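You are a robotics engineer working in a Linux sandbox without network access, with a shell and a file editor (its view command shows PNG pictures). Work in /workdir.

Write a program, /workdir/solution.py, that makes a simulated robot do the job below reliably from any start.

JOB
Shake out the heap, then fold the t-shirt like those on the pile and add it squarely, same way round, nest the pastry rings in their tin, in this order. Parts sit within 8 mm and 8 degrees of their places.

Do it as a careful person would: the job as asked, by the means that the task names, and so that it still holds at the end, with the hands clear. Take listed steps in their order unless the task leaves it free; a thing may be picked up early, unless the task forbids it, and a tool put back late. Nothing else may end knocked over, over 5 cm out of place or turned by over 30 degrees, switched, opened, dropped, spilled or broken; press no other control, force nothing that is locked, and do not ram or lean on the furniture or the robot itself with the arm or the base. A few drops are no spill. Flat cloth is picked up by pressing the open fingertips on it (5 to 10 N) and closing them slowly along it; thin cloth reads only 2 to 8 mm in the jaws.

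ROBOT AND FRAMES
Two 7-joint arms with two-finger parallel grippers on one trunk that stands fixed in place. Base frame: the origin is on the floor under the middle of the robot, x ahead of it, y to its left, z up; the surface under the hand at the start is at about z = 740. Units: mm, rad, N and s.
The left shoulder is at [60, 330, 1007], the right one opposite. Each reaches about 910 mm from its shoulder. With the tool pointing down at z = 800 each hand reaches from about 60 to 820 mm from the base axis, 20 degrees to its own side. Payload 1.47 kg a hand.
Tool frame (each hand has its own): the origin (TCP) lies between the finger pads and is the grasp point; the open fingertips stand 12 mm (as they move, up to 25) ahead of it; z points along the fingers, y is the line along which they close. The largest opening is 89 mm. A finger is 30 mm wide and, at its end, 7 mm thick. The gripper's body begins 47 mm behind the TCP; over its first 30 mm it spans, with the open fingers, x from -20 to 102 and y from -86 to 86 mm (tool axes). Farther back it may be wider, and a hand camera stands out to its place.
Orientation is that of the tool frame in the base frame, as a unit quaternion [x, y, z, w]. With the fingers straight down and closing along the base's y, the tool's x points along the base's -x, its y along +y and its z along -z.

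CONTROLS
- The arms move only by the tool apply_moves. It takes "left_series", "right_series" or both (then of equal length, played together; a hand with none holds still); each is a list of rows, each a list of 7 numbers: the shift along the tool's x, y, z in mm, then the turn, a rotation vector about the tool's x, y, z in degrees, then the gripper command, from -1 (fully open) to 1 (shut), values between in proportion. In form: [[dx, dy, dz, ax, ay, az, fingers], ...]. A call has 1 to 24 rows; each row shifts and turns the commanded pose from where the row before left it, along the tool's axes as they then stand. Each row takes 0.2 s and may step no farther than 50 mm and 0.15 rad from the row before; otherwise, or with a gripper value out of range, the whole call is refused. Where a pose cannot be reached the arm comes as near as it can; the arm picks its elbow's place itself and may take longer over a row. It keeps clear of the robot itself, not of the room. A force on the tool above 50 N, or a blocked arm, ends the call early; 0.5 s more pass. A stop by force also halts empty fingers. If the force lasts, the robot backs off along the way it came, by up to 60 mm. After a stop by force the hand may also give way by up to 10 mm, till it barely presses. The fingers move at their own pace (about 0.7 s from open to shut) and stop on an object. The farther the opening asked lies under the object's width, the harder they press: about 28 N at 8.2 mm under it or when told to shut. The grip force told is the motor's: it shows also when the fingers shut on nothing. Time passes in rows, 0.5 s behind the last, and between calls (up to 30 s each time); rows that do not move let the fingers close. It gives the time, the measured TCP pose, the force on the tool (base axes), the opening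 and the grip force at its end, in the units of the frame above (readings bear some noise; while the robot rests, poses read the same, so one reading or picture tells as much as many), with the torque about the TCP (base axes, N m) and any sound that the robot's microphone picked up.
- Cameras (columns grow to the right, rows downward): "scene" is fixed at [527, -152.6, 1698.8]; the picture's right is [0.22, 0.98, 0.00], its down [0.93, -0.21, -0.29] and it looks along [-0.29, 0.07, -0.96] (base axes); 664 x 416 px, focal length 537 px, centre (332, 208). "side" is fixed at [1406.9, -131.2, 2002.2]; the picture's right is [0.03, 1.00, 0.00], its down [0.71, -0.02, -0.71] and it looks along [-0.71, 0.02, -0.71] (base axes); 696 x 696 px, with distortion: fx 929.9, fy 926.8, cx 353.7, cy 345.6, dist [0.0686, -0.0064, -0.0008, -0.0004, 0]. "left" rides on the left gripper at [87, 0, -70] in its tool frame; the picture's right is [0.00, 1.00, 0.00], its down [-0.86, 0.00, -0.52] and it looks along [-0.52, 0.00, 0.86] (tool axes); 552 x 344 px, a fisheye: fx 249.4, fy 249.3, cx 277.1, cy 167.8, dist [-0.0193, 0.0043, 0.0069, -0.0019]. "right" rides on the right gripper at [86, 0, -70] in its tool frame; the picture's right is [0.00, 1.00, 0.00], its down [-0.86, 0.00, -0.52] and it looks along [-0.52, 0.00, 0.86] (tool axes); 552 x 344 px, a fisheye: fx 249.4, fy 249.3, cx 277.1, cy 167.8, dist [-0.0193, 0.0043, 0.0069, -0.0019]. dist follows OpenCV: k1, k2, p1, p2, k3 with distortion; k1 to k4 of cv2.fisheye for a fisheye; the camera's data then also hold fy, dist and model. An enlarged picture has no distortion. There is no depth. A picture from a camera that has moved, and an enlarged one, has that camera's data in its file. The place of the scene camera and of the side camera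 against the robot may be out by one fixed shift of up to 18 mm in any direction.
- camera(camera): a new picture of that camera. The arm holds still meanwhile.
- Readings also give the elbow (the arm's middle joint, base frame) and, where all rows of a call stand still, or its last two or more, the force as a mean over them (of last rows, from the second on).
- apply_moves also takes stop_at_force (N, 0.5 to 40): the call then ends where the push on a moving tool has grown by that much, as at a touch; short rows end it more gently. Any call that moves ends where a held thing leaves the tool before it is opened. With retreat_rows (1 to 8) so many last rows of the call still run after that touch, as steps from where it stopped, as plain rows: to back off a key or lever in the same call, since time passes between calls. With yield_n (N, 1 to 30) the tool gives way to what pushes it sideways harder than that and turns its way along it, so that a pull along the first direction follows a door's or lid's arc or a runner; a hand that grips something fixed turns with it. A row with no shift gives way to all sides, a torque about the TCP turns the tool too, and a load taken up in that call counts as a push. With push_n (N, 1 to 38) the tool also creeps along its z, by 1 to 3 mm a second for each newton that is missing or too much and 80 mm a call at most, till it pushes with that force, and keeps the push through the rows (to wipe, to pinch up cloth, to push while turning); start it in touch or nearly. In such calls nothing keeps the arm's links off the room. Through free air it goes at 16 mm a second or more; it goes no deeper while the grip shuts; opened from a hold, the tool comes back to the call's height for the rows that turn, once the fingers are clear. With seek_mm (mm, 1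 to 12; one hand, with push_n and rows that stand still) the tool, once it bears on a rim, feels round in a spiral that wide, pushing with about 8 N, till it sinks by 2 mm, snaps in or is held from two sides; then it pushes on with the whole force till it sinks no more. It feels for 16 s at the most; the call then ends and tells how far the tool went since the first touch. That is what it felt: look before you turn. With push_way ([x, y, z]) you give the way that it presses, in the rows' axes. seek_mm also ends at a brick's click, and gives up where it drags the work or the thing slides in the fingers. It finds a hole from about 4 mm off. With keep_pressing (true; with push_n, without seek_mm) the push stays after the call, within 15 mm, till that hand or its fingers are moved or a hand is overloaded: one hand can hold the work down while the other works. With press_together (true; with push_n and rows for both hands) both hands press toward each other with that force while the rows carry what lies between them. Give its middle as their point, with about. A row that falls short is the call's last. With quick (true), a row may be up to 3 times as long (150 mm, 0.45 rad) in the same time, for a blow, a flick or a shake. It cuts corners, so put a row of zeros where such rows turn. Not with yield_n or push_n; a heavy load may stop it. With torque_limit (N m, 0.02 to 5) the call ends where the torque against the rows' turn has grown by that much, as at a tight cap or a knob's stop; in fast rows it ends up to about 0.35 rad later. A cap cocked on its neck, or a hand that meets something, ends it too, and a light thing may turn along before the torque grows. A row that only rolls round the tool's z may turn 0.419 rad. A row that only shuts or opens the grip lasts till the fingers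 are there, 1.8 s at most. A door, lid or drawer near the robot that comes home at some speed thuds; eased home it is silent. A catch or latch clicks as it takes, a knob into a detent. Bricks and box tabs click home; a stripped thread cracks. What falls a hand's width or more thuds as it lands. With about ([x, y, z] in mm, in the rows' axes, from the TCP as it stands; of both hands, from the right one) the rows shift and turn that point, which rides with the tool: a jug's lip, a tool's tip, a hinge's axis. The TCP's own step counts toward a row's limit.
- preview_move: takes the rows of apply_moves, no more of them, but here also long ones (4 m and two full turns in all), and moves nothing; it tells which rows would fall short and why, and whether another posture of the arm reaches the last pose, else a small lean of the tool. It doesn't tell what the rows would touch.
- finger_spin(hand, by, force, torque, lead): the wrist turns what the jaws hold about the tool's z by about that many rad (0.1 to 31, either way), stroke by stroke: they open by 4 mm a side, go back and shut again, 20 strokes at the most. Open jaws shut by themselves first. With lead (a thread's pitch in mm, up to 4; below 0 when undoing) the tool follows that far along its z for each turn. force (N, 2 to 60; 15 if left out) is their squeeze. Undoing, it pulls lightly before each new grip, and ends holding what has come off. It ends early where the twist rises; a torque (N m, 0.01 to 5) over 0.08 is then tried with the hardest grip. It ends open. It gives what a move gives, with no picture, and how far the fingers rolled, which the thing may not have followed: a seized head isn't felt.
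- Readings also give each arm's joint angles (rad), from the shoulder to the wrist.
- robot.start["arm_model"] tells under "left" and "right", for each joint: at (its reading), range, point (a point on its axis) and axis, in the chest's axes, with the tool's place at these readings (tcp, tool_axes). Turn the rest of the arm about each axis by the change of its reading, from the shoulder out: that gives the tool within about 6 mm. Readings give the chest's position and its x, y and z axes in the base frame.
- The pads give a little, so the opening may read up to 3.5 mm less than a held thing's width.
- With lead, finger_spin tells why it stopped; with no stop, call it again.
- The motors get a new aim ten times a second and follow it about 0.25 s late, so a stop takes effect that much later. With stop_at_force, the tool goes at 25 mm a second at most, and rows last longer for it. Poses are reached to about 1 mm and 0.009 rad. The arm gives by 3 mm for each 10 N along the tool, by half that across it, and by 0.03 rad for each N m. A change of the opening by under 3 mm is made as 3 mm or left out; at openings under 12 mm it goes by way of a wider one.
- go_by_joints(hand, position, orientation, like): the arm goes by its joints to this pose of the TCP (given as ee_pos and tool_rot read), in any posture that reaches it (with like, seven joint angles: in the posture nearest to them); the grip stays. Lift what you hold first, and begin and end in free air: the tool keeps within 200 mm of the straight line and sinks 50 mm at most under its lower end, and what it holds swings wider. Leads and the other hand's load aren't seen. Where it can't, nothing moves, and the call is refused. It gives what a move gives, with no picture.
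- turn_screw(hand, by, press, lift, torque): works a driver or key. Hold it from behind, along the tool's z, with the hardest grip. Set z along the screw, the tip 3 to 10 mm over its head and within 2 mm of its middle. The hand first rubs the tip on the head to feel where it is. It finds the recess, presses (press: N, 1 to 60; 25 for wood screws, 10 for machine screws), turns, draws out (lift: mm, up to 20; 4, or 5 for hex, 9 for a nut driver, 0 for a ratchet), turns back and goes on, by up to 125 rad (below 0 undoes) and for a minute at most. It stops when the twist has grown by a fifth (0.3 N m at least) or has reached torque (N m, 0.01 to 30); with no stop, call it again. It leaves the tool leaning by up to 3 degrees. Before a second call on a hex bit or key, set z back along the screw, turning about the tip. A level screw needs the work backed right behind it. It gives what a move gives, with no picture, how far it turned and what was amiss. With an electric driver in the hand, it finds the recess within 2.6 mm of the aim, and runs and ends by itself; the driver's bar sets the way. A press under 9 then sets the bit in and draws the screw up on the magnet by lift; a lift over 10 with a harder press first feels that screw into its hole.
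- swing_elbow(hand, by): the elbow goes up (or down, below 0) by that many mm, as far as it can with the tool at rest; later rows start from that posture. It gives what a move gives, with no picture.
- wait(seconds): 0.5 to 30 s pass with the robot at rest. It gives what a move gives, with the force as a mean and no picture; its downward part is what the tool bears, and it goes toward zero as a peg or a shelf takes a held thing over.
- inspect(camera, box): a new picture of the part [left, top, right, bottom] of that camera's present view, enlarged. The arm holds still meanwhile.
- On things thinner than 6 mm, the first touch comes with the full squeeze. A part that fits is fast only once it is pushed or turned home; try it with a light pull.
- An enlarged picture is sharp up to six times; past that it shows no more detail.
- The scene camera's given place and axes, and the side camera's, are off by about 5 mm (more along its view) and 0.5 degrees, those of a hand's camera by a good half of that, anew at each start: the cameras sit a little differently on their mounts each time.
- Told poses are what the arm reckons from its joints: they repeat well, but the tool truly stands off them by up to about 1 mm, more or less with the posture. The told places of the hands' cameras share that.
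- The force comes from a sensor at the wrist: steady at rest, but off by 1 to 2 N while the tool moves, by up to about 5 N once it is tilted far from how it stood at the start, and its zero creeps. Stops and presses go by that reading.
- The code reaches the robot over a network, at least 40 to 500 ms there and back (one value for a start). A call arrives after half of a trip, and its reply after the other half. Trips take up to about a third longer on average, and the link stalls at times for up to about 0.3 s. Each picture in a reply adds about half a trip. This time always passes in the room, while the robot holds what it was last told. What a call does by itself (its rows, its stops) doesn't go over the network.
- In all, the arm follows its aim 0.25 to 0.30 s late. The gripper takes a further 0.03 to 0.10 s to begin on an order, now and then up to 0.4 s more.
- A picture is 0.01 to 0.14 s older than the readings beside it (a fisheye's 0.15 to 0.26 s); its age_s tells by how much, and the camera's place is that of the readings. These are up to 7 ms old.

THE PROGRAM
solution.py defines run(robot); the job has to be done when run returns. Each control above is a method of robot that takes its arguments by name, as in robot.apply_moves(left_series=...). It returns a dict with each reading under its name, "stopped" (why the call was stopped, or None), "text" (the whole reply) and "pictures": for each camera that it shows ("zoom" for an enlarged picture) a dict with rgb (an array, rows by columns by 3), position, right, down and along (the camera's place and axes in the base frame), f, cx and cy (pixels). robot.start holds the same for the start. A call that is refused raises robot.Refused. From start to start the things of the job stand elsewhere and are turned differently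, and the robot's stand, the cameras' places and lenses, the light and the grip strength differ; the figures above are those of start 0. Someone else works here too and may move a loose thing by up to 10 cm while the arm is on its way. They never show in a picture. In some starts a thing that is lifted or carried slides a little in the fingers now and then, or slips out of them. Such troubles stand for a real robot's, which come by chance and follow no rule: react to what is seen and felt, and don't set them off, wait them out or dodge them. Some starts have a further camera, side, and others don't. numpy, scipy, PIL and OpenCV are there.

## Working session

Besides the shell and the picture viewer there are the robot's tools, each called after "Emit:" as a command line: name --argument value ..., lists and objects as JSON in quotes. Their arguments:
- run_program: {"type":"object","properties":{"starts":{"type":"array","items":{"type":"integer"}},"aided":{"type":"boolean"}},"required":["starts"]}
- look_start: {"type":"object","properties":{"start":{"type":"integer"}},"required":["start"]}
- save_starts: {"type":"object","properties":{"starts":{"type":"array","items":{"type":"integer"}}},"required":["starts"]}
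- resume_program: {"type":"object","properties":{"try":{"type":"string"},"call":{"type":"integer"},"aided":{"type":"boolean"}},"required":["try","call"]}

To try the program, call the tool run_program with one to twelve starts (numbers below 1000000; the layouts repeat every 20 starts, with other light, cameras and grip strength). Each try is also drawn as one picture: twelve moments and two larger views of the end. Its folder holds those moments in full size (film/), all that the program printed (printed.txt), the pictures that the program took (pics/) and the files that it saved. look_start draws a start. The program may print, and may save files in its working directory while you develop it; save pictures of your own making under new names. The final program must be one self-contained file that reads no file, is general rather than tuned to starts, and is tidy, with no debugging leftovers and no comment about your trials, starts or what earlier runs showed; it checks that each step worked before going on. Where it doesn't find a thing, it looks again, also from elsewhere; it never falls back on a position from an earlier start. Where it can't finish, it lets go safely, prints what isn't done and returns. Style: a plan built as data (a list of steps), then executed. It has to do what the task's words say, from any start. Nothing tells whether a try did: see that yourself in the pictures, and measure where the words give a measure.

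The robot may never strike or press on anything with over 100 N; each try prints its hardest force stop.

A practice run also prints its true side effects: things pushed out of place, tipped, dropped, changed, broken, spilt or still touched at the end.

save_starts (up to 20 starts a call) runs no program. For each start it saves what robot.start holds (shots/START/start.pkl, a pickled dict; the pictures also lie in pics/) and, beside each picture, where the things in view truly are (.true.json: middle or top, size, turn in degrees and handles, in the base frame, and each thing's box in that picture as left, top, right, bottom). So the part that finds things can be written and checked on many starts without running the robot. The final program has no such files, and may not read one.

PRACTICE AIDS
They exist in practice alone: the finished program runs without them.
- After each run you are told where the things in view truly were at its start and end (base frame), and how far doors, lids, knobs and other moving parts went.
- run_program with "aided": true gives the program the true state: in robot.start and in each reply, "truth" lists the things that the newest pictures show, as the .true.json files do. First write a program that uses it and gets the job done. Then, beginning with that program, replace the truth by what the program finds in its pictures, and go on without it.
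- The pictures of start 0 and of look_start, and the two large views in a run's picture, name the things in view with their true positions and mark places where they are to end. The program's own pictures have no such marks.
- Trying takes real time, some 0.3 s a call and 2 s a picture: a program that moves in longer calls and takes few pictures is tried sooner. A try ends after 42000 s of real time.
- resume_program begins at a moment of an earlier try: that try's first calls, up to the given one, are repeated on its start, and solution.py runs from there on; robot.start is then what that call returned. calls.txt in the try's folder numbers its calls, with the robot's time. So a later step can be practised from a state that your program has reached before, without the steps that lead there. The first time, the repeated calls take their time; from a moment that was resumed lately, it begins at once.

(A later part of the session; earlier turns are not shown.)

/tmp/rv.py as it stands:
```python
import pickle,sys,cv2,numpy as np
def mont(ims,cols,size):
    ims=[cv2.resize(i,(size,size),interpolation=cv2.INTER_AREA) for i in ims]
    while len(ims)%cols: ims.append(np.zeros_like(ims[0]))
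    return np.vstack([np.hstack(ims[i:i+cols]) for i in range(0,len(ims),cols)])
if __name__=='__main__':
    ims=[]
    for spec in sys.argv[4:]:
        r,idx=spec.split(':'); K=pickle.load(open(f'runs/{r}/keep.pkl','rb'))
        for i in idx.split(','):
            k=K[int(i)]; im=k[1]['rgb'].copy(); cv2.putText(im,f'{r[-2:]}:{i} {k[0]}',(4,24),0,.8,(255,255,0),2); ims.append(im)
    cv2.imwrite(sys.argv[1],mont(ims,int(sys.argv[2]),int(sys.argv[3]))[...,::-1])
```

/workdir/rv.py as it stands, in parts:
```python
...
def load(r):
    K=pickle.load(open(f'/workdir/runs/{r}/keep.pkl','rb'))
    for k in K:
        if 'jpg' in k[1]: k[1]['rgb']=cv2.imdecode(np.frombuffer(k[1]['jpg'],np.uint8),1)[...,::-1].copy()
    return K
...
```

```bash
cd /workdir; cat src/c_shirt.py; cat src/z_plan.py
```

```text
class Redo(Exception):
    """A step did not work; the plan goes on from the step that is named."""

    def __init__(self, step, why):
        super().__init__(why)
        self.step = step


class Job:
    """The robot and what it has seen so far."""

    def __init__(self, robot):
        self.arms = Arms(robot)
        self.pile = self.pile_size = self.cloth = self.shirt = self.hem_corners = self.dropped_at = None
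        self.span = self.shirt_length = 0.

    def go(self, *legs, **options):
        """Moves, and says so if the hands did not get there."""
        if not self.arms.move(*legs, **options):
            raise Stopped(self.arms.read['stopped'] or 'a pose is out of reach')

    def picture_from(self, hand, goal, first=()):
        if abs(self.arms.read[hand + '_joint angles'][2]) > .9:
            if first:
                self.arms.move(*first, step=FAST)
            self.arms.take_posture(hand, goal)
            first = ()
        self.arms.move(*first, {hand: goal}, step=FAST)
        return self.arms.call('inspect', camera=hand, box=[147, 3, 407, 263])['pictures']['zoom']

    def look_at_cloth(self, hand=RIGHT, first=(), over=(460, -350), z=TABLE + 4):
        for shift, height in (((0, 0), 560), ((-90, 60), 600), ((40, -60), 600)):
            spin = 0. if hand == RIGHT else -55.
            view = TopView(self.picture_from(hand, viewpoint(np.add(over, shift), height, spin), first), z)
            found = view.patches(view.hidden_by(self.pile.corners(self.pile_size + 22), PILE_TOP))
            if found:
                self.cloth = found[0]
                return self.cloth
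            first = ()
        raise Redo(None, 'the t-shirt is not to be seen')

    def look_at_pile(self, over, height, first=()):
        """Finds the pile: the patch that shows its print and fills its rectangle."""
        for shift in ((0, 0), (60, -60), (-60, 60)):
            xy = np.add(over, shift)
            view = TopView(self.picture_from(LEFT, viewpoint(xy, height, outward(LEFT, xy)), first), PILE_TOP - 10)
            for patch in view.patches():
                frame, size = patch.box()
                if patch.face_up and patch.area > .83 * size.prod() and abs(size - FOLDED).max() < 32:
                    self.pile, self.pile_size = frame, size
                    return
            first = ()
        raise Redo(None, 'the pile is not to be seen')

    def clear_of_pile(self, margin):
        """The y that leaves this margin to the right of the pile."""
        return self.pile.corners(self.pile_size)[:, 1].min() - margin

    def holds(self, hand):
        return .7 < self.arms.opening(hand) < 26 and self.arms.pose[hand][6] < 1

    def tip(self, hand):
        return self.arms.place(hand) + TIP * self.arms.frame(hand).apply(UP)

    def pinch(self, grips, gap, hover=8., slow=False):
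        """Presses the open fingertips on the cloth and closes them along it."""
        arms, over, down = self.arms, {}, {}
        for hand, (xy, spin, _, lean) in grips.items():
            needed = lean_needed(hand, at(xy, TABLE + TIP))
            if needed:
                lean = np.clip(1.1 * needed / (unit(spin) @ unit(outward(hand, xy))), -40, 40)
            height = max(hover, 22. * (xy[1] < AREA_Y[0] + 25)) + 15 * abs(np.sin(np.radians(lean)))
            over[hand] = fingertips(at(xy, TABLE + height + 45), spin, lean * unit(spin), gap)
            down[hand] = fingertips(at(xy, TABLE + height), spin, lean * unit(spin))
        self.go(over, {**down, 'step': 35}, step=FAST)
        start = {hand: arms.pose[hand][:3].copy() for hand in grips}
        wait = 6 + int(max(start[hand][2] - TABLE - TIP - 8 for hand in grips) / 3.2)
        legs = [{**{hand: to() for hand in grips}, 'rows': int(np.clip(wait, 6, 10))}]
        rub = .3 if slow or SLOW_PINCH else 1.4
        for n, narrower in enumerate([*np.arange(gap - 5, 11, -5.), 0, 0, 0]):
            legs.append({hand: to(start[hand] + at(unit(grip.spin), 0) * rub * (1 - n % 2), gap=narrower)
                         for hand, grip in grips.items()})
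        arms.move(*legs, push_n=8)

    def pick_up(self, grips, gap, hover=8.):
        """Pinches until each hand has cloth; a hand that missed tries again farther in."""
        for attempt in range(3):
            self.pinch(grips, gap + 6 * attempt, hover, slow=attempt > 0)
            grips = {hand: grip._replace(xy=grip.xy + 6 * grip.inward) for hand, grip in grips.items() if not self.holds(hand)}
            if not grips:
                return
            self.go({hand: to(self.arms.place(hand) + 30 * UP, gap=gap) for hand in grips})
        raise Stopped('the fingers closed on nothing')

    def corner_grip(self, hand, tip):
        inward, out = self.cloth.inward(tip), outward(hand, tip)
        spin = out if lean_needed(hand, at(tip, TABLE + TIP)) else wrap(bearing(inward), out, 180)
        return Grip(tip + 23 * inward, spin, inward)

    def free_points(self, hand):
        """The cloth that this hand can pinch without touching anything else."""
        points = self.cloth.points
        free = ((points[:, 0] > AREA_X[0]) & (points[:, 0] < AREA_X[1]) & (points[:, 1] > AREA_Y[0] - 15)
                & (points[:, 1] < AREA_Y[1]) & (np.linalg.norm(points - SHOULDER[hand][:2], axis=1) < 825))
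        if not free.any():
            raise Stopped('the cloth lies out of reach')
        return points[free]

    def farthest(self, hand, origin):
        points = self.free_points(hand)
        return points[np.argmax(np.linalg.norm(points - origin, axis=1))]

    def letting_go(self, hands, gap=32):
        """The legs that open these hands and draw them back."""
        pose = self.arms.pose
        return [{**{hand: to(pose[hand][:3] + UP * 1.5, gap=gap) for hand in hands}, 'rows': 3},
                {**{hand: to(pose[hand][:3] - 70 * self.arms.frame(hand).apply(UP)) for hand in hands}, 'step': 35}]

    def hang_and_lay(self, span, spins, start, end, heights):
        """Lifts the shirt in both hands, shakes it, and lays it from `start` toward `end`."""
        def both(xy, z, width=span):
            return {hand: at(xy + SIDE[hand] * width / 2 * across, z) for hand in HANDS}
        across = unit(bearing(np.subtract(start, end)) + 90)
        top = both(np.array([520., start[1]]), max(heights[0] + 50, 1220))
        now = {hand: self.arms.place(hand) for hand in HANDS}
        lifted = max(900., *(p[2] for p in now.values()))
        middle, was = at(sum(now.values()) / 2, 0), now[LEFT] - now[RIGHT]
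        half_turned = at(unit((bearing(across) + wrap(bearing(was), 90)) / 2), 0) * min(span, length(was)) / 2
        self.go({hand: to(at(now[hand], lifted)) for hand in HANDS},
                {hand: to((middle + at(sum(top.values()) / 2, 0)) / 2 + SIDE[hand] * half_turned + 1060 * UP) for hand in HANDS},
                {hand: to(top[hand], spin, (0, 0)) for hand, spin in zip(HANDS, spins)}, *shaking(top, (45, 0, 0)),
                {**{hand: to(p) for hand, p in both(np.array(start), heights[0]).items()}, 'step': 60}, step=BRISK)
        self.go({hand: to(p) for hand, p in both(np.array(end), heights[1], span - 6).items()})


class Stopped(Exception):
    """A move or a grip did not come off."""


Grip = namedtuple('Grip', 'xy spin inward lean', defaults=[0.])


def shaking(places, way):
    return [{**{hand: to(place + k * np.array(way, float)) for hand, place in places.items()}, 'step': 140}
            for k in (1, -1, 1, -1, 0)]


def survey(job):
    job.arms.take_posture(RIGHT, viewpoint((460, -350), 560, 0.))
    job.arms.take_posture(LEFT, viewpoint((560, 0), 520, outward(LEFT, (560, 0))))
    job.look_at_pile((560, 0), 520)


def shake_heap(job):
    middle = job.look_at_cloth(first=[{LEFT: PARKED[LEFT]}], z=TABLE + 50).points.mean(0)
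    for height in (93, 60, 35):
        job.go({RIGHT: to(at(middle, TABLE + 160), 0, (0, 0), FULL_GAP)}, {RIGHT: to(at(middle, TABLE + height)), 'step': 35},
               {RIGHT: to(gap=0)}, {RIGHT: to(), 'rows': 3}, step=FAST)
        if job.holds(RIGHT):
            break
    top, job.dropped_at = np.array([400, -250, 1150.]), np.array([440., -470.])
    job.go({RIGHT: to(at(middle, 980))}, {RIGHT: to(top)}, *shaking({RIGHT: top}, (0, 0, 50)),
           {RIGHT: to([340, -200, 1080]), 'step': 45}, {RIGHT: to(at(job.dropped_at, 775)), 'step': 48}, step=BRISK)


def take_a_corner(job):
    """The part that trails farthest behind a dragged shirt is one of its corners."""
    if any(job.holds(hand) for hand in HANDS) and job.dropped_at is None:
        return
    cloth = job.look_at_cloth(first=job.letting_go(HANDS, 50) + [{LEFT: PARKED[LEFT]}])
    tip = job.farthest(RIGHT, cloth.points.mean(0) if job.dropped_at is None else job.dropped_at)
    job.dropped_at = None
    hand = LEFT if length(tip - SHOULDER[LEFT][:2]) < 825 else RIGHT
    job.go({OTHER[hand]: PARKED[OTHER[hand]]}, step=FAST)
    job.pick_up({hand: job.corner_grip(hand, tip)}, 38, 12)


def take_the_far_corner(job):
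    holder = LEFT if job.holds(LEFT) else RIGHT
    free = OTHER[holder]
    top, start, end = {LEFT: ([480, -290, 1320.], [545, -355, 1265], [250, -150, 930]),
                       RIGHT: ([480, -300, 1320.], [520, -230, 1265], [240, -490, 900])}[holder]
    if length(job.arms.place(free) - PARKED[free][:3]) > 30:
        job.go(*job.letting_go([free]), {free: PARKED[free]}, step=FAST)
    place = job.arms.place(holder)
    job.go({holder: to(at(place, max(place[2], 900)))}, {holder: to(top, PARKED[holder][3], (0, 0))},
           *shaking({holder: np.array(top)}, (0, 0, 45)), {holder: to(start), 'step': 40}, {holder: to(end), 'step': 48}, step=BRISK)
    job.look_at_cloth(free, over=(490, -390) if free == RIGHT else (440, -240))
    job.pick_up({free: job.corner_grip(free, job.farthest(free, end[:2]))}, 38, 12)
    job.span = min(SLEEVE_SPAN, length(job.tip(LEFT) - job.tip(RIGHT)) + 45)


def spread_till_the_hem_shows(job):
    """Lays the shirt out from both hands, and takes a wider hold, till it lies from its sleeves with the hem ahead."""
    for _ in range(4):
        middle = -150 - job.span / 2
        job.hang_and_lay(job.span, (-55, 0), (640, middle - 8), (252, middle), (1110, 778))
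        if not all(job.holds(hand) for hand in HANDS):
            raise Stopped('the cloth slipped out')
        tips = {hand: job.tip(hand)[:2] for hand in HANDS}
        cloth = job.look_at_cloth(first=job.letting_go([RIGHT]))
        job.hem_corners = cloth.hem(0)
        if job.hem_corners:
            job.go(*job.letting_go([LEFT]), {LEFT: to([330, -90, 900])}, step=FAST)
            return
        left, right, _ = cloth.end(0)
        grips = {RIGHT: job.corner_grip(RIGHT, min(job.free_points(RIGHT), key=lambda p: length(p - right)))}
        if length(left - tips[RIGHT]) > length(right - tips[LEFT]) + 50:
            job.go(*job.letting_go([LEFT]), {LEFT: to([330, -90, 900])}, step=FAST)
            grips = {LEFT: job.corner_grip(LEFT, min(job.free_points(LEFT), key=lambda p: length(p - left))),
                     RIGHT: job.corner_grip(RIGHT, job.farthest(RIGHT, left))}
        job.pick_up(grips, 38)
        job.span = min(SLEEVE_SPAN, length(job.tip(LEFT) - job.tip(RIGHT)) + 60)
    raise Stopped('the hem did not show')


def lay_flat(job):
    """Takes the hem by its corners and lays the shirt out, collar ahead."""
    left, right, facing = job.hem_corners
    out, across, grips = unit(facing), (left - right) / length(left - right), {}
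    turn = wrap(90 - bearing(across))
    for hand, corner in zip(HANDS, (left, right)):
        spin = wrap(facing + 90, outward(hand, corner) - 45 - turn / 2, 180)
        grips[hand] = Grip(corner - 15 * out - 19 * SIDE[hand] * across, spin, -out)
    job.pick_up(grips, 34)
    span = length(job.tip(LEFT) - job.tip(RIGHT)) + 10
    job.hang_and_lay(span, [wrap(90, grips[hand].spin + turn, 180) for hand in HANDS],
                     (725, min(-315, job.clear_of_pile(165))), (262, -305), (1180, 770))
    cloth = job.look_at_cloth(first=job.letting_go(HANDS) + [{LEFT: PARKED[LEFT], RIGHT: to([450, -420, 1000])}])
    right, left, facing = cloth.end(180)
    job.hem_corners = left, right, facing
    hem = (left + right) / 2
    local = Frame(hem, facing + 180).local(cloth.points)
    top = local[abs(local[:, 1]) < 90, 0].max()
    neck = local[(local[:, 0] > top - 22) & (abs(local[:, 1]) < 130), 1]
    collar = Frame(hem, facing + 180).world(top, (neck.min() + neck.max()) / 2)
    job.shirt, job.shirt_length = Frame(collar, bearing(collar - hem)), length(collar - hem)
    flanks = np.array([cloth.flank(job.shirt, side, np.arange(-350, -215, 15)) for side in (1, -1)])
    if not (SHIRT_LENGTH - 60 < job.shirt_length < SHIRT_LENGTH + 25 and abs(np.median(flanks, axis=1) - HEM_WIDTH / 2).max() < 25):
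        raise Redo(lay_flat if cloth.hem(180) else take_a_corner, 'the t-shirt does not lie flat')


def turn_face_up(job):
    """Lays a shirt that shows its back over by one side, so that the hands get its hem the other way round."""
    if job.cloth.face_up:
        return
    shirt = job.shirt
    job.pick_up({LEFT: Grip(shirt.world(22 - job.shirt_length, 135), shirt.heading, -shirt.left),
                 RIGHT: Grip(shirt.world(-75, 115), shirt.heading, -shirt.left)}, 34)
    span = length(job.tip(LEFT) - job.tip(RIGHT))
    job.hang_and_lay(span, (-90, -90), (640, min(-164, job.clear_of_pile(34)) - span / 2), (268, -160 - span / 2), (1130, 772))
    cloth = job.look_at_cloth(first=job.letting_go(HANDS) + [{LEFT: PARKED[LEFT], RIGHT: to([450, -420, 1000])}])
    hem = cloth.hem(88)
    if not hem:
        raise Redo(take_a_corner, 'the hem does not show')
    job.hem_corners = hem[1], hem[0], hem[2]
    raise Redo(lay_flat, 'the t-shirt lay face down')


def fold_under(job, side, shifts):
    """Lifts the shirt along a fold line till its side hangs, and lays it back over that side."""
    shirt, inward = job.shirt, -side * job.shirt.left
    ends = {LEFT: shirt.world(24 - job.shirt_length, side * HEM_HALF), RIGHT: shirt.world(-48, side * HALF_WIDTH)}
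    job.go({LEFT: to(at(ends[LEFT] + [0, 110], 850), shirt.heading, (0, 0)), RIGHT: to(at(ends[RIGHT], 900), shirt.heading, (0, 0))}, step=FAST)
    job.pick_up({hand: Grip(xy, shirt.heading, SIDE[hand] * shirt.ahead) for hand, xy in ends.items()}, FOLD_GAP)
    span = length(ends[LEFT] - ends[RIGHT])

    def ridge(near, far):
        tips = {hand: at(ends[hand] + across * inward, TABLE + up) for hand, (across, up) in zip(HANDS, (near, far))}
        tips[LEFT] = tips[RIGHT] + (tips[LEFT] - tips[RIGHT]) * span / length(tips[LEFT] - tips[RIGHT])
        return {hand: fingertips(tip, shirt.heading, (0, 0)) for hand, tip in tips.items()}
    radii = np.array(RADII[side])
    job.go(*[ridge(*np.outer(radii, [1 - np.cos(t), np.sin(t)]) + [8, 4]) for t in np.radians([20, 45, 70, 90])], step=40)
    job.go(*[ridge(*radii[:, None] * share) for share in np.array(RETURN)],
           ridge((TUCK - shifts[0], 8), (TUCK - shifts[1], 8)), step=30)
    if not all(job.holds(hand) for hand in HANDS):
        raise Stopped('the cloth slipped out')
    return job.look_at_cloth(first=job.letting_go(HANDS, 28) + [{LEFT: to([300, -60, 880])}, {LEFT: PARKED[LEFT], RIGHT: to([520, -380, 1000])}],
                             over=shirt.world(-200, 0), z=TABLE + 8)


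def stations(job):
    return np.arange(50 - job.shirt_length, -60, 10.)


def take_ends(job, frame):
    """Moves the shirt's frame up to its collar end, and measures its length."""
    local = frame.local(job.cloth.points)
    along = local[abs(local[:, 1]) < 75, 0]
    job.shirt, job.shirt_length = Frame(frame.world(along.max(), 0), frame.heading), np.ptp(along)


def fold_left(job):
    shirt = job.shirt
    shifts = (np.clip(-160 - shirt.world(-job.shirt_length, HALF_WIDTH)[1], 0, 70),
              np.clip(min(-165, job.clear_of_pile(35)) - shirt.world(-48, HALF_WIDTH)[1], 0, 70))
    cloth = fold_under(job, 1, shifts)
    edge = cloth.flank(shirt, 1, stations(job))
    slope, offset = straight_line(stations(job), edge + np.interp(stations(job), [-job.shirt_length, 0], [HALF_WIDTH - HEM_HALF, 0]))
    take_ends(job, Frame(shirt.world(0, offset - HALF_WIDTH - 2), shirt.heading + np.degrees(np.arctan(slope))))


def fold_right(job):
    shirt = job.shirt
    cloth = fold_under(job, -1, (0, 0))
    left, right = (cloth.flank(shirt, side, stations(job)) for side in (1, -1))
    slope, offset = straight_line(stations(job), (left - right) / 2)
    take_ends(job, Frame(shirt.world(0, offset), shirt.heading + np.degrees(np.arctan(slope))))


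def fold_onto_pile(job):
    """Lifts the strip by its middle, so that it hangs in half, and lays it on the pile, chest up."""
    job.look_at_pile(job.pile.origin, 420)
    shirt, pile = job.shirt, job.pile
    halves = [job.cloth.flank(shirt, side, np.arange(-CHEST - 20, 21 - CHEST, 10)).mean() for side in (1, -1)]
    middle, half = shirt.world(-CHEST, (halves[0] - halves[1]) / 2), np.mean(halves) - 21

    def holding(xy, z, heading, lean=0., half=half + 2):
        goals = {}
        for hand in HANDS:
            out = SIDE[hand] * unit(heading + 90)
            tip = at(xy + half * out, z)
            goals[hand] = fingertips(tip, heading + 90 * SIDE[hand], lean * unit(outward(hand, tip)) if lean else -10 * out)
        return goals
    job.go(holding(middle, 880, shirt.heading, half=half + 50), step=FAST)
    job.pick_up({hand: Grip(middle + SIDE[hand] * half * shirt.left, shirt.heading + 90 * SIDE[hand], -SIDE[hand] * shirt.left, -10.)
                 for hand in HANDS}, MIDDLE_GAP, 12)
    hang = CHEST - MIDDLE_GAP / 2
    job.go(holding(middle + .3 * LIFT_AHEAD * shirt.ahead, 860, shirt.heading),
           holding(middle + LIFT_AHEAD * shirt.ahead, PILE_TOP + hang + 30, shirt.heading), step=LIFT_PACE)
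    job.go(holding(pile.world(122, 0), PILE_TOP + hang + 25, pile.heading, 25), {**holding(pile.world(122, 0), PILE_TOP + hang + 8, pile.heading, 25), 'rows': 3}, step=30)
    job.go(holding(pile.world(90, 0), PILE_TOP + hang - 12, pile.heading, 25), holding(pile.world(0, 0), PILE_TOP + .62 * hang, pile.heading, 25), step=25)
    job.go(holding(pile.world(TUCK + 4 - FOLDED[0] / 2, 0), PILE_TOP + 19, pile.heading, END_LEAN), step=25)
    job.go(*job.letting_go(HANDS, 30), {LEFT: to([450, 200, 1000], 0, (0, 0)), RIGHT: to([450, -250, 1000], -30, (0, 0))}, step=FAST)
    job.arms.move({RIGHT: PARKED[RIGHT]}, step=FAST)
    job.picture_from(LEFT, viewpoint(pile.origin, 420, outward(LEFT, pile.origin)))


def execute(job, plan):
    """Runs the steps in turn, going back where one of them did not work. Returns what is left undone."""
    actions, index, setbacks = [step.action for step in plan], 0, 0
    while index < len(plan):
        step = plan[index]
        try:
            step.action(job)
            index += 1
        except (Redo, Stopped) as trouble:
            print(f'{step.name}: {trouble}')
            setbacks += 1
            back = trouble.step if isinstance(trouble, Redo) else step.fallback
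            if back is None or setbacks > MOST_SETBACKS:
                break
            index = actions.index(back)
    return [step.name for step in plan[index:]]


Step = namedtuple('Step', 'name action fallback')


def build_plan():
    return [Step('find the pile', survey, None),
            Step('shake the heap', shake_heap, take_a_corner),
            Step('take a corner', take_a_corner, take_a_corner),
            Step('take the far corner', take_the_far_corner, take_a_corner),
            Step('spread the t-shirt', spread_till_the_hem_shows, take_a_corner),
            Step('lay it flat', lay_flat, take_a_corner),
            Step('turn it face up', turn_face_up, take_a_corner),
            Step('fold its left side', fold_left, None),
            Step('fold its right side', fold_right, None),
            Step('fold it onto the pile', fold_onto_pile, None)]


def run(robot):
    undone = execute(Job(robot), build_plan())
    print('Not done: ' + ', '.join(undone) if undone else 'Done.')
```

```bash
cd /workdir; cat devwrap.py; cat wrap011.py; cat dry.py; cat rv.py; cat fake.py; ls runs; nproc; free -g
```

```text
"""development only: runs sol.py with logging, kept pictures and snapshots"""
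import sys, pickle, copy, numpy as np, cv2
import sol, devlog
from devlog import log
from sol import *
class Enough(Exception): pass
class Keeper(devlog.Spy):
    def __init__(s,robot,cap):
        super().__init__(robot); s.kept=[]; s.tag=''; s.cap=cap; s.watch=()
    def store(s,tag,pic,r):
        p={k:v for k,v in pic.items() if k!='rgb'}; p['jpg']=cv2.imencode('.jpg',pic['rgb'][...,::-1],[1,93])[1].tobytes()
        s.kept.append((tag,p,copy.deepcopy(s.truth),s.n,s.t)); log('   KEEP',len(s.kept)-1,tag)
        pickle.dump(s.kept,open('keep.pkl','wb'))
    def __getattr__(s,name):
        g=super().__getattr__(name)
        def f(**k):
            if s.t>s.cap: raise Enough()
            r=g(**k)
            if name=='inspect': s.store(s.tag,r['pictures']['zoom'],r)
            if name=='camera': s.store(s.tag,r['pictures'][k['camera']],r)
            if name=='apply_moves' and 'push_n' not in k and any(.7<r[h+'_opening']<20 and r[h+'_grasp_force']>5 for h in HANDS):
                for c in s.watch:
                    if c in HANDS: s.camera(camera=c)
                    elif c in s.start['pictures']:
                        p={a:np.array(b) for a,b in s.start['pictures'][c].items() if a in('position','right','down','along','f','cx','cy')}
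                        mid=(np.array(r['left_ee_pos'])+r['right_ee_pos'])/2; mid[2]=(mid[2]+760)/2
                        u=project(p,mid); w=p['f']*260/length(mid-p['position']); h_,w_=s.start['pictures'][c]['rgb'].shape[:2]
                        u=np.clip(u,w+1,[w_-w-1,h_-w-1])
                        s.inspect(camera=c,box=[int(u[0]-w),int(u[1]-w),int(u[0]+w),int(u[1]+w)])
            return r
        return f
def drive(robot,settings={},cap=270,watch={},true_hem=True,plan=None,before=None):
    for k,v in settings.items(): setattr(sol,k,v)
    log('settings',settings)
    spy=Keeper(robot,cap)
    if true_hem:
        orig=Patch.hem
        def hem(self,toward):
            r=orig(self,toward); left,right,facing=self.end(toward)
            H=np.array(spy.truth['pink t-shirt']['own_corners'])[:2,:2]
            ok=all(min(length(c-h) for h in H)<55 for c in (left,right)) and length(left-right)>250
            log('HEM seen',bool(r),'true',ok,left,right,facing)
            if bool(r)!=ok: print('hem seen',bool(r),'true',ok)
            if ok and not r: return left,right,bearing(left-right)-90
            return r if ok else None
        Patch.hem=hem
    job=Job(spy); plan=plan or build_plan()
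    if before: before(job)
    def wrapped(step):
        def act(job):
            spy.tag=step.action.__name__; spy.watch=watch.get(spy.tag,()); log('STEP',spy.tag,'call',spy.n,'t',spy.t)
            try: step.action(job)
            except Redo as e:
                e.step=table.get(e.step); raise
            finally: log('  shirt',None if job.shirt is None else (np.round(job.shirt.origin).tolist(),round(job.shirt.heading,1)),job.shirt_length,'span',job.span)
        return act
    table={s.action:wrapped(s) for s in plan}
    try: print('undone',len(execute(job,[Step(s.name,table[s.action],table.get(s.fallback)) for s in plan])))
    except Enough: print('cap in',spy.tag)
    return job
import sys; sys.path.insert(0,'/workdir')
import devwrap, devlog
V={14:dict(),15:dict(SLOW_PINCH=True,LIFT_AHEAD=0.),16:dict(LIFT_AHEAD=150.,MIDDLE_GAP=60.),17:dict(FOLD_GAP=30.,MIDDLE_GAP=36.),
   18:dict(SLOW_PINCH=True,MIDDLE_GAP=60.,LIFT_AHEAD=40.),19:dict(FOLD_GAP=42.,LIFT_AHEAD=40.),20:dict(RADII={1:(120.,175.),-1:(110.,165.)},LIFT_AHEAD=0.)}
def run(robot):
    devwrap.drive(robot,dict(MOST_SETBACKS=3,**V[devlog.start_number()]),cap=265,
                  watch=dict(fold_left=('right','side'),fold_right=('right','side'),fold_onto_pile=('left','side')))
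"""offline dry run of sol.py with made-up pictures"""
import sys, numpy as np, cv2, sol
from fake import Fake
from dev import truth
H=np.array([(0,159),(0,-159),(252,-159),(247,-202),(323,-240),(390,-122),(430,-50),(430,50),(390,122),(323,240),(247,202),(252,159)],float)
PR=np.array([(235,-40),(235,40),(320,25),(320,-25)],float)
def put(o,ang,H=H):
    u=sol.unit(ang); v=np.array([-u[1],u[0]]); return np.array(o)+H@np.array([u,v])
def rect(x0,x1,y0,y1): return np.array([[x0,y0],[x0,y1],[x1,y1],[x1,y0]],float)
def dry(S,classA,verbose=True):
    f=Fake(S,None)
    t=[x for x in truth(S) if x['name'].startswith('folded') and x['centre'][2]>760]
    pc,ph=(np.array(t[0]['centre'][:2]),t[0].get('yaw',t[0].get('turn'))+90) if t else (np.array([620,0.]),0)
    flat=[put((248,-305),2)]+([] if classA else [put((248,-305),2,PR)])
    Hl=H.copy(); Hl[:,1]=np.minimum(Hl[:,1],92); Hr=Hl.copy(); Hr[:,1]=np.maximum(Hr[:,1],-92)
    tl=np.array([(240,-150),(240,-585),(330,-600),(370,-527),(575,-527),(575,-209),(370,-209),(330,-140.)])
    seq=[[],[rect(440,540,-380,-280)],[np.array([[460,-490],[310,-260],[377,-230],[480,-350.]])],[np.array([[260,-150],[420,-380],[560,-380],[500,-250.]])],
         [np.array([(240,-150),(240,-585),(500,-480),(560,-300.)])],[tl],flat]
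    if classA: seq+=[[put((420,-160),-90)],[put((248,-305),2),put((248,-305),2,PR)]]
    seq+=[[put((248,-295),2,Hl)],[put((248,-295),2,Hr)],[],[]]
    it=iter(seq)
    def pic(s,r):
        e=next(it); p=dict(position=np.array([470,-250,1500.]),right=np.array([0,-1.,0]),down=np.array([-1.,0,0]),along=np.array([0,0,-1.]),f=480,cx=276,cy=276)
        im=np.full((552,552,3),180,np.uint8)
        for q,c,z in [(put(pc,ph,rect(-114,114,-94,94)),(160,85,110),782),(put(pc,ph,rect(-100,0,-35,35)),(220,220,220),782)]+[(q,c,744) for q,c in zip(e,[(160,85,110),(220,220,220)])]:
            cv2.fillPoly(im,[sol.project(p,np.c_[q,np.full(len(q),z)]).astype(np.int32)],c)
        p['rgb']=im; return p
    f.pic=pic
    plan=sol.build_plan(); job=sol.Job(f)
    call=job.arms.call
    def c(name,**k):
        r=call(name,**k)
        if verbose: print('  ',f.n,name,len(k.get('left_series',k.get('right_series',[]))),*[np.round(job.arms.place(h)).astype(int).tolist() for h in sol.HANDS],[round(job.arms.opening(h)) for h in sol.HANDS],'push' if 'push_n' in k else '',round(f.t))
        return r
    job.arms.call=c
    print(S,sol.execute(job,plan),f.t,f.n,job.shirt,job.shirt_length)
if __name__=='__main__':
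    dry(int(sys.argv[1]),int(sys.argv[2]),len(sys.argv)>3)
"""rv.py out cols size run:idx,idx-idx,tag ... : montage of kept pictures"""
import pickle,sys,cv2,numpy as np
def load(r):
    K=pickle.load(open(f'/workdir/runs/{r}/keep.pkl','rb'))
    for k in K:
        if 'jpg' in k[1]: k[1]['rgb']=cv2.imdecode(np.frombuffer(k[1]['jpg'],np.uint8),1)[...,::-1].copy()
    return K
def mont(ims,cols,size):
    def fit(i):
        s=size/max(i.shape[:2]); i=cv2.resize(i,None,fx=s,fy=s,interpolation=cv2.INTER_AREA if s<1 else cv2.INTER_CUBIC); return i[:size,:size]
    ims=[fit(i) for i in ims]; rows=[]
    for n in range(0,len(ims),cols):
        part=ims[n:n+cols]; row=np.zeros((max(i.shape[0] for i in part),size*cols,3),np.uint8)
        for j,i in enumerate(part): row[:i.shape[0],j*size:j*size+i.shape[1]]=i
        rows.append(row)
    return np.vstack(rows)
def pick(K,idx):
    out=[]
    for i in idx.split(','):
        if i.lstrip('-').isdigit(): out.append(int(i)%len(K))
        elif i[0].isdigit(): a,b=i.split('-'); out+=range(int(a),min(int(b)+1,len(K)))
        else: out+=[n for n,k in enumerate(K) if k[0].startswith(i)]
    return out
if __name__=='__main__':
    ims=[]
    for spec in sys.argv[4:]:
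        r,idx=spec.split(':'); K=load(r)
        for i in pick(K,idx):
            k=K[i]; im=k[1]['rgb'].copy(); cv2.putText(im,f'{r.split("start")[1]}:{i} {k[0][:14]}',(4,24),0,.8,(255,255,0),2); ims.append(im)
    cv2.imwrite(sys.argv[1],mont(ims,int(sys.argv[2]),int(sys.argv[3]))[...,::-1])
"""offline stand-in for the robot: checks row limits and reach only"""
import numpy as np, glob
from scipy.spatial.transform import Rotation as Rot
from dev import start, truth, loadpic
from kin import ik, fk
class Fake:
    class Refused(Exception): pass
    def __init__(s,S,pic=None):
        s.start=start(S); s.start['truth']=truth(S); s.d=dict(s.start); s.d.pop('truth'); s.d.pop('pictures'); s.d.update(stopped=None,text=''); s.t=0; s.n=0
        s.q={h:np.array(s.d[h+'_joint angles']) for h in ('left','right')}; s.pic=pic
    def apply_moves(s,left_series=None,right_series=None,quick=False,**k):
        m=3 if quick else 1; n=0; s.n+=1
        if left_series and right_series: assert len(left_series)==len(right_series)
        for h,rows in (('left',left_series),('right',right_series)):
            if not rows: continue
            assert 1<=len(rows)<=24; n=len(rows)
            p=np.array(s.d[h+'_ee_pos']);R=Rot.from_quat(s.d[h+'_tool_rot']); worst=0; j7=0
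            for r in rows:
                assert np.linalg.norm(r[:3])<=50*m and np.radians(np.linalg.norm(r[3:6]))<=.15*m and abs(r[6])<=1
                p=p+R.apply(r[:3]);R=R*Rot.from_rotvec(np.radians(r[3:6]))
                q0=s.q[h].copy(); q0[3]=max(q0[3],.6)
                s.q[h],e=ik(h,p,R,q0,w=1); j7=max(j7,abs(s.q[h][6]),abs(s.q[h][4]))
                if e>worst: worst=e; at=(p.round(),s.q[h].round(2))
            if worst>2 or j7>2.5 or s.q[h][3]>3.05: print('  call',s.n,'reach',h,round(worst),round(j7,2),at)
            s.d[h+'_ee_pos']=p.round(1).tolist();s.d[h+'_tool_rot']=R.as_quat().tolist();s.d[h+'_joint angles']=s.q[h].tolist()
            s.d[h+'_opening']=max(3.,(1-rows[-1][6])*44.35)
        s.t+=n*.2+.8; s.d['time']=round(s.t,1); return dict(s.d)
    def go_by_joints(s,hand,position,orientation,like):
        s.n+=1; s.q[hand],e=ik(hand,np.array(position),Rot.from_quat(orientation),np.array(like))
        if e>2: print('  reach joints',hand,e)
        s.d[hand+'_ee_pos']=position;s.d[hand+'_tool_rot']=orientation;s.d[hand+'_joint angles']=s.q[hand].tolist(); return dict(s.d)
    def wait(s,seconds): s.n+=1; s.t+=seconds; return dict(s.d)
    def camera(s,camera):
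        s.n+=1; s.t+=.5; return {'stopped':None,'text':'','pictures':{camera:s.start['pictures'].get(camera)}}
    def inspect(s,camera,box):
        s.n+=1; s.t+=.5; r={'stopped':None,'text':'','pictures':{}}
        r['pictures']['zoom']=s.pic(s,r); return r
002_start0
003_start0
003_start1
003_start10
003_start11
003_start2
003_start3
003_start4
003_start5
003_start6
003_start7
003_start8
003_start9
004_start0
004_start1
004_start12
004_start2
004_start3
004_start4
004_start5
005_start1
006_start2
007_start0
007_start1
007_start2
007_start3
007_start4
007_start5
007_start6
008_start10
008_start11
008_start12
008_start13
008_start7
008_start8
008_start9
009_start0
009_start1
009_start2
009_start3
009_start4
009_start5
009_start6
010_start0
010_start1
010_start12
010_start13
010_start18
010_start5
010_start7
011_start14
011_start15
011_start16
011_start17
011_start18
011_start19
011_start20
2
               total        used        free      shared  buff/cache   available
Mem:               3           0           3           0           0           3
Swap:              0           0           0
```

```bash
cd /workdir; cat exp007.py; ls viz | tail -50
```

```text
import sys, traceback; sys.path.insert(0, '/workdir')
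from core import *
from devlog import *
FAST, BRISK = 125., 80.
L, R = 'left', 'right'
class Fail(Exception): pass
class Job:
    def __init__(s, robot, S):
        s.spy = Spy(robot); s.a = Arms(s.spy); s.S = S
        s.side = 'side' if 'side' in robot.start['pictures'] else 'scene'
        s.W, s.F, s.along, s.scoop = {0: (40, 7, 0, 55), 1: (40, 7, 1, 10), 2: (52, 7, 0, 55), 3: (30, 9, 0, 35), 4: (52, 9, 1, 10), 5: (40, 6, 0, 35), 6: (40, 9, 1, 55)}[S % 7]
        t = s.spy.truth['folded pink t-shirt top']; s.pile = np.array(t['centre'][:2]); s.pile_dir = t['yaw'] + 90
    def T(s): return s.spy.truth['pink t-shirt']
    def C(s): return np.array(s.T()['own_corners'])[:, :2]
    def snap(s): s.a.call('camera', camera=s.side)
    def look(s, hand=R, xy=(470, -370), h=560, spin=0., z=744, pre=()):
        s.a.move(*pre, {hand: viewpoint(xy, h, spin)}, step=FAST)
        s.pic = s.a.call('inspect', camera=hand, box=[147, 3, 407, 263])['pictures']['zoom']
        p = Plan(s.pic, z); d = p.xy - s.pile; u = unit(s.pile_dir)
        pile = (abs(d @ u) < 140) & (abs(d @ [-u[1], u[0]]) < 112)
        f = p.patches(p.pink & ~pile)
        s.plan = p; s.mask = f[0] if f else p.pink
        s.pts = p.xy[s.mask]
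        return s.pts
    def near(s, xy):
        d = np.linalg.norm(s.C() - np.asarray(xy)[:2], axis=1); k = int(np.argmin(d)); return k, d[k]
    def held(s, hand):
        c = np.array(s.T()['own_corners']); d = np.linalg.norm(c - s.a.place(hand), axis=1); k = int(np.argmin(d)); return k, round(float(d[k]))
    def holds(s, hand): return s.a.opening(hand) > .7
    def pinch(s, grips, W=None, z=0):
        W = W or s.W; over, down = {}, {}
        for h, (xy, closing, *pref) in grips.items():
            spin = wrap(closing + 90, pref[0] if pref else outward(h, xy), 180)
            need = least_lean(h, at(xy, 765)); c = unit(spin) @ unit(outward(h, xy))
            lean = np.clip(need / c * 1.05, -35, 35) if need else 0.
            tcp = at(xy, TABLE + z + 9 + 15 * abs(np.sin(np.radians(lean)))) - TIP * tool_frame(spin, lean * unit(spin)).apply(UP)
            over[h] = to(tcp + 60 * UP, spin, lean * unit(spin), W); down[h] = to(tcp)
            log('pinch', h, np.array(xy), 'spin', spin, 'lean', float(lean), 'W', W)
        s.a.move(over, {**down, 'step': 35}, step=FAST)
        p = {h: s.a.pose[h][:3].copy() for h in grips}
        legs = [{**{h: to() for h in grips}, 'rows': 5}]
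        for i, g in enumerate([*np.arange(W - 6, 11, -6.), 0, 0, 0]):
            legs.append({h: to(p[h] + at(unit(s.a.pose[h][3]), 0) * .3 * (1 - i % 2), gap=g) for h in grips})
        s.a.move(*legs, push_n=s.F)
        log('pinched', {h: s.a.opening(h) for h in grips})
        return all(s.holds(h) for h in grips)
    def pinch_try(s, grips, inward, **k):
        for n in range(3):
            if s.pinch(grips, **k): return
            grips = {h: (g[0] + 10 * inward[h], *g[1:]) for h, g in grips.items() if not s.holds(h)}
            s.snap(); k['W'] = 60
            s.a.move({h: to(s.a.place(h) + 30 * UP, gap=60) for h in grips})
        raise Fail('pinch')
    def tip(s, hand, origin):
        d = np.linalg.norm(s.pts - origin, axis=1); t = s.pts[np.argmax(d)]
        inward = s.pts[np.linalg.norm(s.pts - t, axis=1) < 50].mean(0) - t; inward /= length(inward)
        log('tip', t, 'dist', d.max(), 'truth', s.near(t))
        s.corner(hand, t, inward)
    def corner(s, hand, t, inward):
        if s.along: s.pinch_try({hand: (t + (s.W / 2 + 8) * inward, bearing(inward))}, {hand: inward})
        else: s.pinch_try({hand: (t + 25 * inward, bearing(inward) + 90)}, {hand: inward})
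    def release(s, hands):
        return [{**{h: to(s.a.pose[h][:3] + UP * .5, gap=40) for h in hands}, 'rows': 3}, {**{h: to(s.a.pose[h][:3] + UP * 70) for h in hands}, 'step': 35}]
    def go(s, *legs, **k):
        if not s.a.move(*legs, **k): s.snap(); raise Fail('stopped')
    def shake(s, goals, way):
        return [{**{h: to(p + k * np.array(way, float)) for h, p in goals.items()}, 'step': 140} for k in (1, -1, 1, -1, 0)]
    def stretch(s, most):
        a = s.a; pl, pr = a.place(L), a.place(R); d = length(pl - pr); u = (pl - pr) / d
        if most > d + 2: a.move({L: to(pl + u * (most - d) / 2), R: to(pr - u * (most - d) / 2)}, step=6, stop_at_force=4)
        e = length(a.place(L) - a.place(R)); log('stretch', d, '->', e, 'open', a.opening(L), a.opening(R)); return e
    def raise_both(s, d, z, spins=(None, None), yc=-365):
        a = s.a; pl, pr = a.place(L), a.place(R); zz = max(pl[2], pr[2], 880)
        if abs(pl[2] - pr[2]) > 60: first = {L: to(pl), R: to(at(pr, pl[2]))}
        else: first = {L: to(at(pl, zz)), R: to(at(pr, zz))}
        s.go(first, {L: to([450, yc + d / 2, z], spins[0], (0, 0)), R: to([450, yc - d / 2, z], spins[1], (0, 0))}, step=BRISK)
    def lay_both(s, start, end):
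        a = s.a
        s.go(*s.shake({h: a.pose[h][:3] for h in HANDS}, (45, 0, 0)), {h: to(p) for h, p in zip(HANDS, start)}, {L: to(), 'rows': 2}, step=60)
        s.snap()
        s.go({h: to(p) for h, p in zip(HANDS, end)})
    def unfold(s):
        a = s.a
        a.take_posture(R, viewpoint((470, -370), 560, 0.)); a.take_posture(L, viewpoint((370, 20), 460, -45.))
        c = s.look(z=790).mean(0); log('heap', c, s.T()['centre'])
        s.go({R: to(at(c, 900), 0, (0, 0))}, {R: to(at(c, 833)), 'step': 35}, {R: to(at(c, 832), gap=0)}, {R: to(at(c, 830)), 'rows': 4}, step=FAST)
        top = np.array([420, -290, 1150.]); end = np.array([480, -520, 775.])
        s.go({R: to(at(c, 980))}, {R: to(top)}, *s.shake({R: top}, (0, 0, 50)), {R: to([330, -170, 1080]), 'step': 45}, {R: to(), 'rows': 2}, step=BRISK)
        s.snap()
        s.go({R: to(end)})
        s.look(pre=s.release([R]))
        a.move({R: to([330, -520, 1100])}, step=FAST)
        s.tip(L, end[:2])
        p = a.place(L); top = np.array([480, -290, 1320.])
        s.go({L: to(at(p, 900))}, {L: to(top, -55, (0, 0))}, *s.shake({L: top}, (0, 0, 45)), {L: to([540, -350, 1270]), 'step': 40}, {L: to(), 'rows': 2}, step=BRISK)
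        s.snap()
        s.go({L: to([260, -150, 950])})
        s.look(xy=(490, -390)); log('left holds', s.held(L))
        s.tip(R, np.array([260, -150.]))
        for n in range(4):
            d = min(length(a.place(L) - a.place(R)), 420)
            s.raise_both(d, 1180, (-55, 0))
            d = min(s.stretch(d + 90) - 15, 450)
            s.snap(); kl, kr = s.held(L), s.held(R); log('HOLD', kl, kr)
            tee = kl[0] > 1 and kr[0] > 1
            if tee: s.lay_both(([650, -365 + d / 2, 1120], [650, -365 - d / 2, 1120]), ([235, -170, 772], [235, -555, 772]))
            else: s.lay_both(([660, -375 + d / 2, 1120], [610, -375 - d / 2, 1120]), ([290, -155, 775], [235, -565, 772]))
            if tee: break
            s.look(pre=s.release([R]))
            k = 5 - kl[0] if kl[0] > 1 else 3 - kl[0]
            if kl[0] < 2: raise Fail('left holds a hem')
            c = s.C()[k]; near = s.pts[np.linalg.norm(s.pts - c, axis=1) < 60]; inward = near.mean(0) - c; inward /= length(inward)
            near = s.pts[np.linalg.norm(s.pts - c, axis=1) < 35]; t = near[np.argmin(near @ inward)]
            inward = s.pts[np.linalg.norm(s.pts - t, axis=1) < 50].mean(0) - t; inward /= length(inward)
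            log('sleeve', k, c, t); s.corner(R, t, inward)
        else: raise Fail('no T')
        s.look(pre=s.release(HANDS) + [{L: to([300, -50, 1000]), R: to([300, -480, 1000])}])
        for n in range(2):
            c = s.C()[:2]; kl = int(np.argmax(c[:, 1])); v = c[kl] - c[1 - kl]; v /= length(v); u = np.array([v[1], -v[0]])
            grips, inward = {}, {}
            for h, k, sg in ((L, kl, 1), (R, 1 - kl, -1)):
                near = s.pts[np.linalg.norm(s.pts - c[k], axis=1) < 55]; t = near[np.argmax(near @ (u + sg * v))]
                grips[h] = (t - (s.W / 2 + 8) * u - 21 * sg * v, bearing(u), -80); inward[h] = -u
                log('hem', h, k, c[k], t)
            s.pinch_try(grips, inward)
            d = length(a.place(L) - a.place(R)) - 10
            s.raise_both(d, 1220, (-90, -90)); d = s.stretch(d + 70) - 5
            yl, yr = -362 + d / 2, -362 - d / 2
            s.toward = kl == 1
            if s.toward: s.lay_both(([720, yl, 1170], [720, yr, 1170]), ([250, yl, 770], [250, yr, 770]))
            else: s.lay_both(([220, yl, 1170], [220, yr, 1170]), ([675, yl, 779], [675, yr, 779]))
            s.look(pre=s.release(HANDS) + [{L: to([330, 0, 1050], -50), R: to([450, -450, 1000])}])
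            log('FLAT', 'toward' if s.toward else 'away', s.T()['lies_open']); return
    def frame(s):
        c = s.C(); n = np.array(s.T()['neck'][:2]); m = c[:2].mean(0); u = (n - m) / length(n - m); v = np.array([-u[1], u[0]])
        q = (s.pts - m) @ np.array([u, v]).T; band = q[abs(q[:, 1]) < 70, 0]
        s.o = m + u * band.min(); s.u, s.v = u, v; s.len = band.max() - band.min(); log('frame', s.o, bearing(u), 'len', s.len)
    def local(s): return (s.pts - s.o) @ np.array([s.u, s.v]).T
    def world(s, u, v): return s.o + u * s.u + v * s.v
    def arc(s, p0, p1, rise, z1):
        n = max(5, int(length(p1 - p0) / 22)); legs = []
        for t in np.linspace(0, np.pi, n + 1)[1:]:
            legs.append({R: to(at(p0 + (p1 - p0) * (1 - np.cos(t)) / 2, 768 + (z1 - 768) * t / np.pi + rise * np.sin(t)))})
        s.go(*legs)
    def fold_in(s, t, sg, line, inset_u=0):
        g = np.array([t[0] + inset_u, t[1] - sg * (s.W / 2 + 8)]); p0 = s.world(*g)
        s.pinch_try({R: (p0, bearing(s.v))}, {R: -sg * s.v})
        rho = abs(g[1]) - line; p1 = s.world(g[0], sg * (line - rho + 4))
        s.arc(p0, p1, .6 * rho, 778)
        s.look(pre=s.release([R]))
    def fold(s):
        s.frame()
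        for sg in (1, -1):
            q = s.local(); q = q[q[:, 0] > 200]; t = q[np.argmax(sg * q[:, 1])]; log('sleeve fold', sg, t)
            if sg * t[1] > 125: s.fold_in(t, sg, 90)
            q = s.local(); q = q[q[:, 0] < 120]; t = q[np.argmax(sg * q[:, 1] - q[:, 0])]; log('hem fold', sg, t)
            if sg * t[1] > 110: s.fold_in(t, sg, 76, 22)
        for n in range(3):
            q = s.local(); t = q[np.argmax(abs(q[:, 1]))]; log('widest', t)
            if abs(t[1]) < 120: break
            s.fold_in(t, np.sign(t[1]), 80)
        q = s.local(); band = q[abs(q[:, 1]) < 40, 0]; top = q[abs(q[:, 1]) < 80, 0].max(); u0 = band.min() + s.W / 2 + 8
        p0 = s.world(u0, 0); s.pinch_try({R: (p0, bearing(s.u))}, {R: s.u}, z=5)
        s.arc(p0, s.world(top - 28 - s.W / 2 - 8, 0), 130, 785)
        s.look(pre=s.release([R]), xy=s.world(320, 0), h=420, z=750); s.snap()
    def carry(s):
        a = s.a; q = s.local(); mid = (np.percentile(q[:, 1], 3) + np.percentile(q[:, 1], 97)) / 2
        edge = q[abs(q[:, 1] - mid) < 30, 0].min(); log('packet', q.min(0), q.max(0), 'edge', edge, mid)
        d = s.u; E = s.world(edge, mid); spin = wrap(bearing(d) - 90); tilt = s.scoop
        sn, cs = np.sin(np.radians(tilt)), np.cos(np.radians(tilt))
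        def low(tipxy, g, z=TABLE, sn=sn, cs=cs, d=d):
            return at(tipxy + d * (g / 2 * cs - TIP * sn), z + TIP * cs + (g / 2 + 7) * sn)
        if tilt == 10:
            g = 56; p = low(E - 2 * d, g, TABLE + 14)
            s.go({R: to(p + 60 * UP, spin, tilt * d, g)}, {R: to(p), 'step': 35}, step=FAST)
            legs = [{R: to(), 'rows': 6}] + [{R: to(p + at(s.v, 0) * .3 * (1 - i % 2), gap=w)} for i, w in enumerate([*np.arange(g - 6, 11, -6.), 0, 0, 0])]
            a.move(*legs, push_n=8); bite = 20
        else:
            g = 44 if tilt == 55 else 36; p = low(E - 14 * d, g, TABLE + 8)
            s.go({R: to(p + 60 * UP, spin, tilt * d, g)}, {R: to(p), 'step': 35}, step=FAST)
            a.move({R: to(p - 14 * UP)}, step=3, stop_at_force=3); z = a.place(R)[2] - (p[2] - 748) + .5; log('touch', z); z = min(z, 744)
            s.go({R: to(low(E - 14 * d, g, z))}, {R: to(low(E + 28 * d, g, z))}); s.snap(); a.call('camera', camera=R)
            s.go({R: to(low(E + 30 * d, 10, z + 1), gap=10), 'rows': 4}, {R: to(low(E + 30 * d, 10, z + 2), gap=0), 'rows': 3}); bite = 24
        log('packet grip', a.opening(R))
        if not s.holds(R): s.snap(); raise Fail('packet grip')
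        p = a.place(R); D = unit(s.pile_dir); final = s.pile_dir + 90
        s.go({R: to(at(p[:2] + 50 * d, 880), lean=25 * d)}, {R: to(at(p[:2] + 130 * d, 1060), lean=(0, 0))}); s.snap()
        far = s.pile + 135 * D
        s.go({R: to(at(s.pile * .5 + p[:2] * .5 + 60 * D, 1060), final), 'rows': 14}, {R: to(at(far, 1040), lean=25 * D)}, {R: to(), 'rows': 3}, step=40); s.snap()
        s5 = np.sqrt(.5); Ef = s.pile - (114.5 - bite) * D
        s.go({R: to(at(far - 10 * D, 1000)), 'step': 25}, {R: to(low(Ef, 8, 786, s5, s5, D), lean=45 * D)}, step=35); s.snap()
        s.go({R: to(low(Ef, 30, 784, s5, s5, D), gap=30), 'rows': 3}, {R: to(low(Ef - 45 * D, 30, 784, s5, s5, D))}, {R: to(low(Ef - 60 * D, 30, 880, s5, s5, D))}, step=25)
        s.look(xy=s.pile, h=400, spin=outward(R, s.pile), z=790); s.snap()
def run(robot):
    j = Job(robot, start_number())
    try: j.unfold(); j.fold(); j.carry(); print('done')
    except Exception as e: log(traceback.format_exc()); print('error', repr(e)[:40])
a.png
b.png
scene.png
side_a.png
side_b.png
side_c.png
```

```bash
cd /workdir; ls runs/007_start5 runs/011_start15 runs/011_start19 runs/008_start7; for s in 14 15 16 17 18 19 20; do python3 -c "
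import rv
K=rv.load('011_start$s'); print($s,[(i,k[0][:9],round(k[4])) for i,k in enumerate(K)][:40])"; done
```

```text
runs/007_start5:
calls.txt
film.png
log.txt
printed.txt
solution.py

runs/008_start7:
calls.txt
film.png
log.txt
printed.txt
solution.py

runs/011_start15:
calls.txt
film
film.png
keep.pkl
log.txt
pics
printed.txt
solution.py

runs/011_start19:
calls.txt
film
film.png
keep.pkl
log.txt
pics
printed.txt
solution.py
14 [(0, 'survey', 8), (1, 'shake_hea', 10), (2, 'take_a_co', 28), (3, 'take_the_', 46), (4, 'spread_ti', 64), (5, 'take_the_', 86), (6, 'spread_ti', 105), (7, 'spread_ti', 122), (8, 'spread_ti', 141), (9, 'spread_ti', 167), (10, 'take_the_', 186), (11, 'spread_ti', 202), (12, 'spread_ti', 219), (13, 'spread_ti', 236), (14, 'spread_ti', 259)]
15 [(0, 'survey', 8), (1, 'shake_hea', 10), (2, 'take_a_co', 26), (3, 'take_the_', 47), (4, 'spread_ti', 67), (5, 'spread_ti', 91), (6, 'spread_ti', 119), (7, 'lay_flat', 147), (8, 'fold_left', 163), (9, 'fold_left', 163), (10, 'fold_left', 167), (11, 'fold_left', 167), (12, 'fold_left', 171), (13, 'fold_righ', 186), (14, 'fold_righ', 186), (15, 'fold_righ', 190), (16, 'fold_righ', 190), (17, 'fold_righ', 194), (18, 'fold_onto', 196), (19, 'fold_onto', 213), (20, 'fold_onto', 213), (21, 'fold_onto', 218), (22, 'fold_onto', 218), (23, 'fold_onto', 221), (24, 'fold_onto', 221), (25, 'fold_onto', 223), (26, 'fold_onto', 223), (27, 'fold_onto', 230)]
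16 [(0, 'survey', 8), (1, 'shake_hea', 9), (2, 'take_a_co', 25), (3, 'take_the_', 42), (4, 'spread_ti', 58), (5, 'lay_flat', 81), (6, 'lay_flat', 99), (7, 'lay_flat', 117), (8, 'lay_flat', 134)]
17 [(0, 'survey', 8), (1, 'shake_hea', 10), (2, 'take_a_co', 23), (3, 'take_the_', 41), (4, 'spread_ti', 58), (5, 'spread_ti', 78), (6, 'lay_flat', 100), (7, 'turn_face', 120), (8, 'lay_flat', 140), (9, 'lay_flat', 158), (10, 'lay_flat', 177)]
18 [(0, 'survey', 8), (1, 'shake_hea', 9), (2, 'take_a_co', 22), (3, 'take_the_', 41), (4, 'spread_ti', 58), (5, 'spread_ti', 79), (6, 'lay_flat', 105), (7, 'fold_left', 115), (8, 'fold_left', 115), (9, 'fold_left', 118), (10, 'fold_left', 118), (11, 'fold_left', 122)]
19 [(0, 'survey', 9), (1, 'shake_hea', 11), (2, 'take_a_co', 25), (3, 'take_the_', 42), (4, 'spread_ti', 59), (5, 'spread_ti', 76), (6, 'lay_flat', 100), (7, 'fold_left', 111), (8, 'fold_left', 111), (9, 'fold_left', 115), (10, 'fold_left', 115), (11, 'fold_left', 120)]
20 [(0, 'survey', 8), (1, 'shake_hea', 10), (2, 'take_a_co', 26), (3, 'take_the_', 44), (4, 'spread_ti', 62), (5, 'spread_ti', 84), (6, 'spread_ti', 102), (7, 'take_the_', 135), (8, 'spread_ti', 150), (9, 'spread_ti', 166), (10, 'spread_ti', 183), (11, 'spread_ti', 202), (12, 'take_the_', 220), (13, 'spread_ti', 239), (14, 'spread_ti', 256)]
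```

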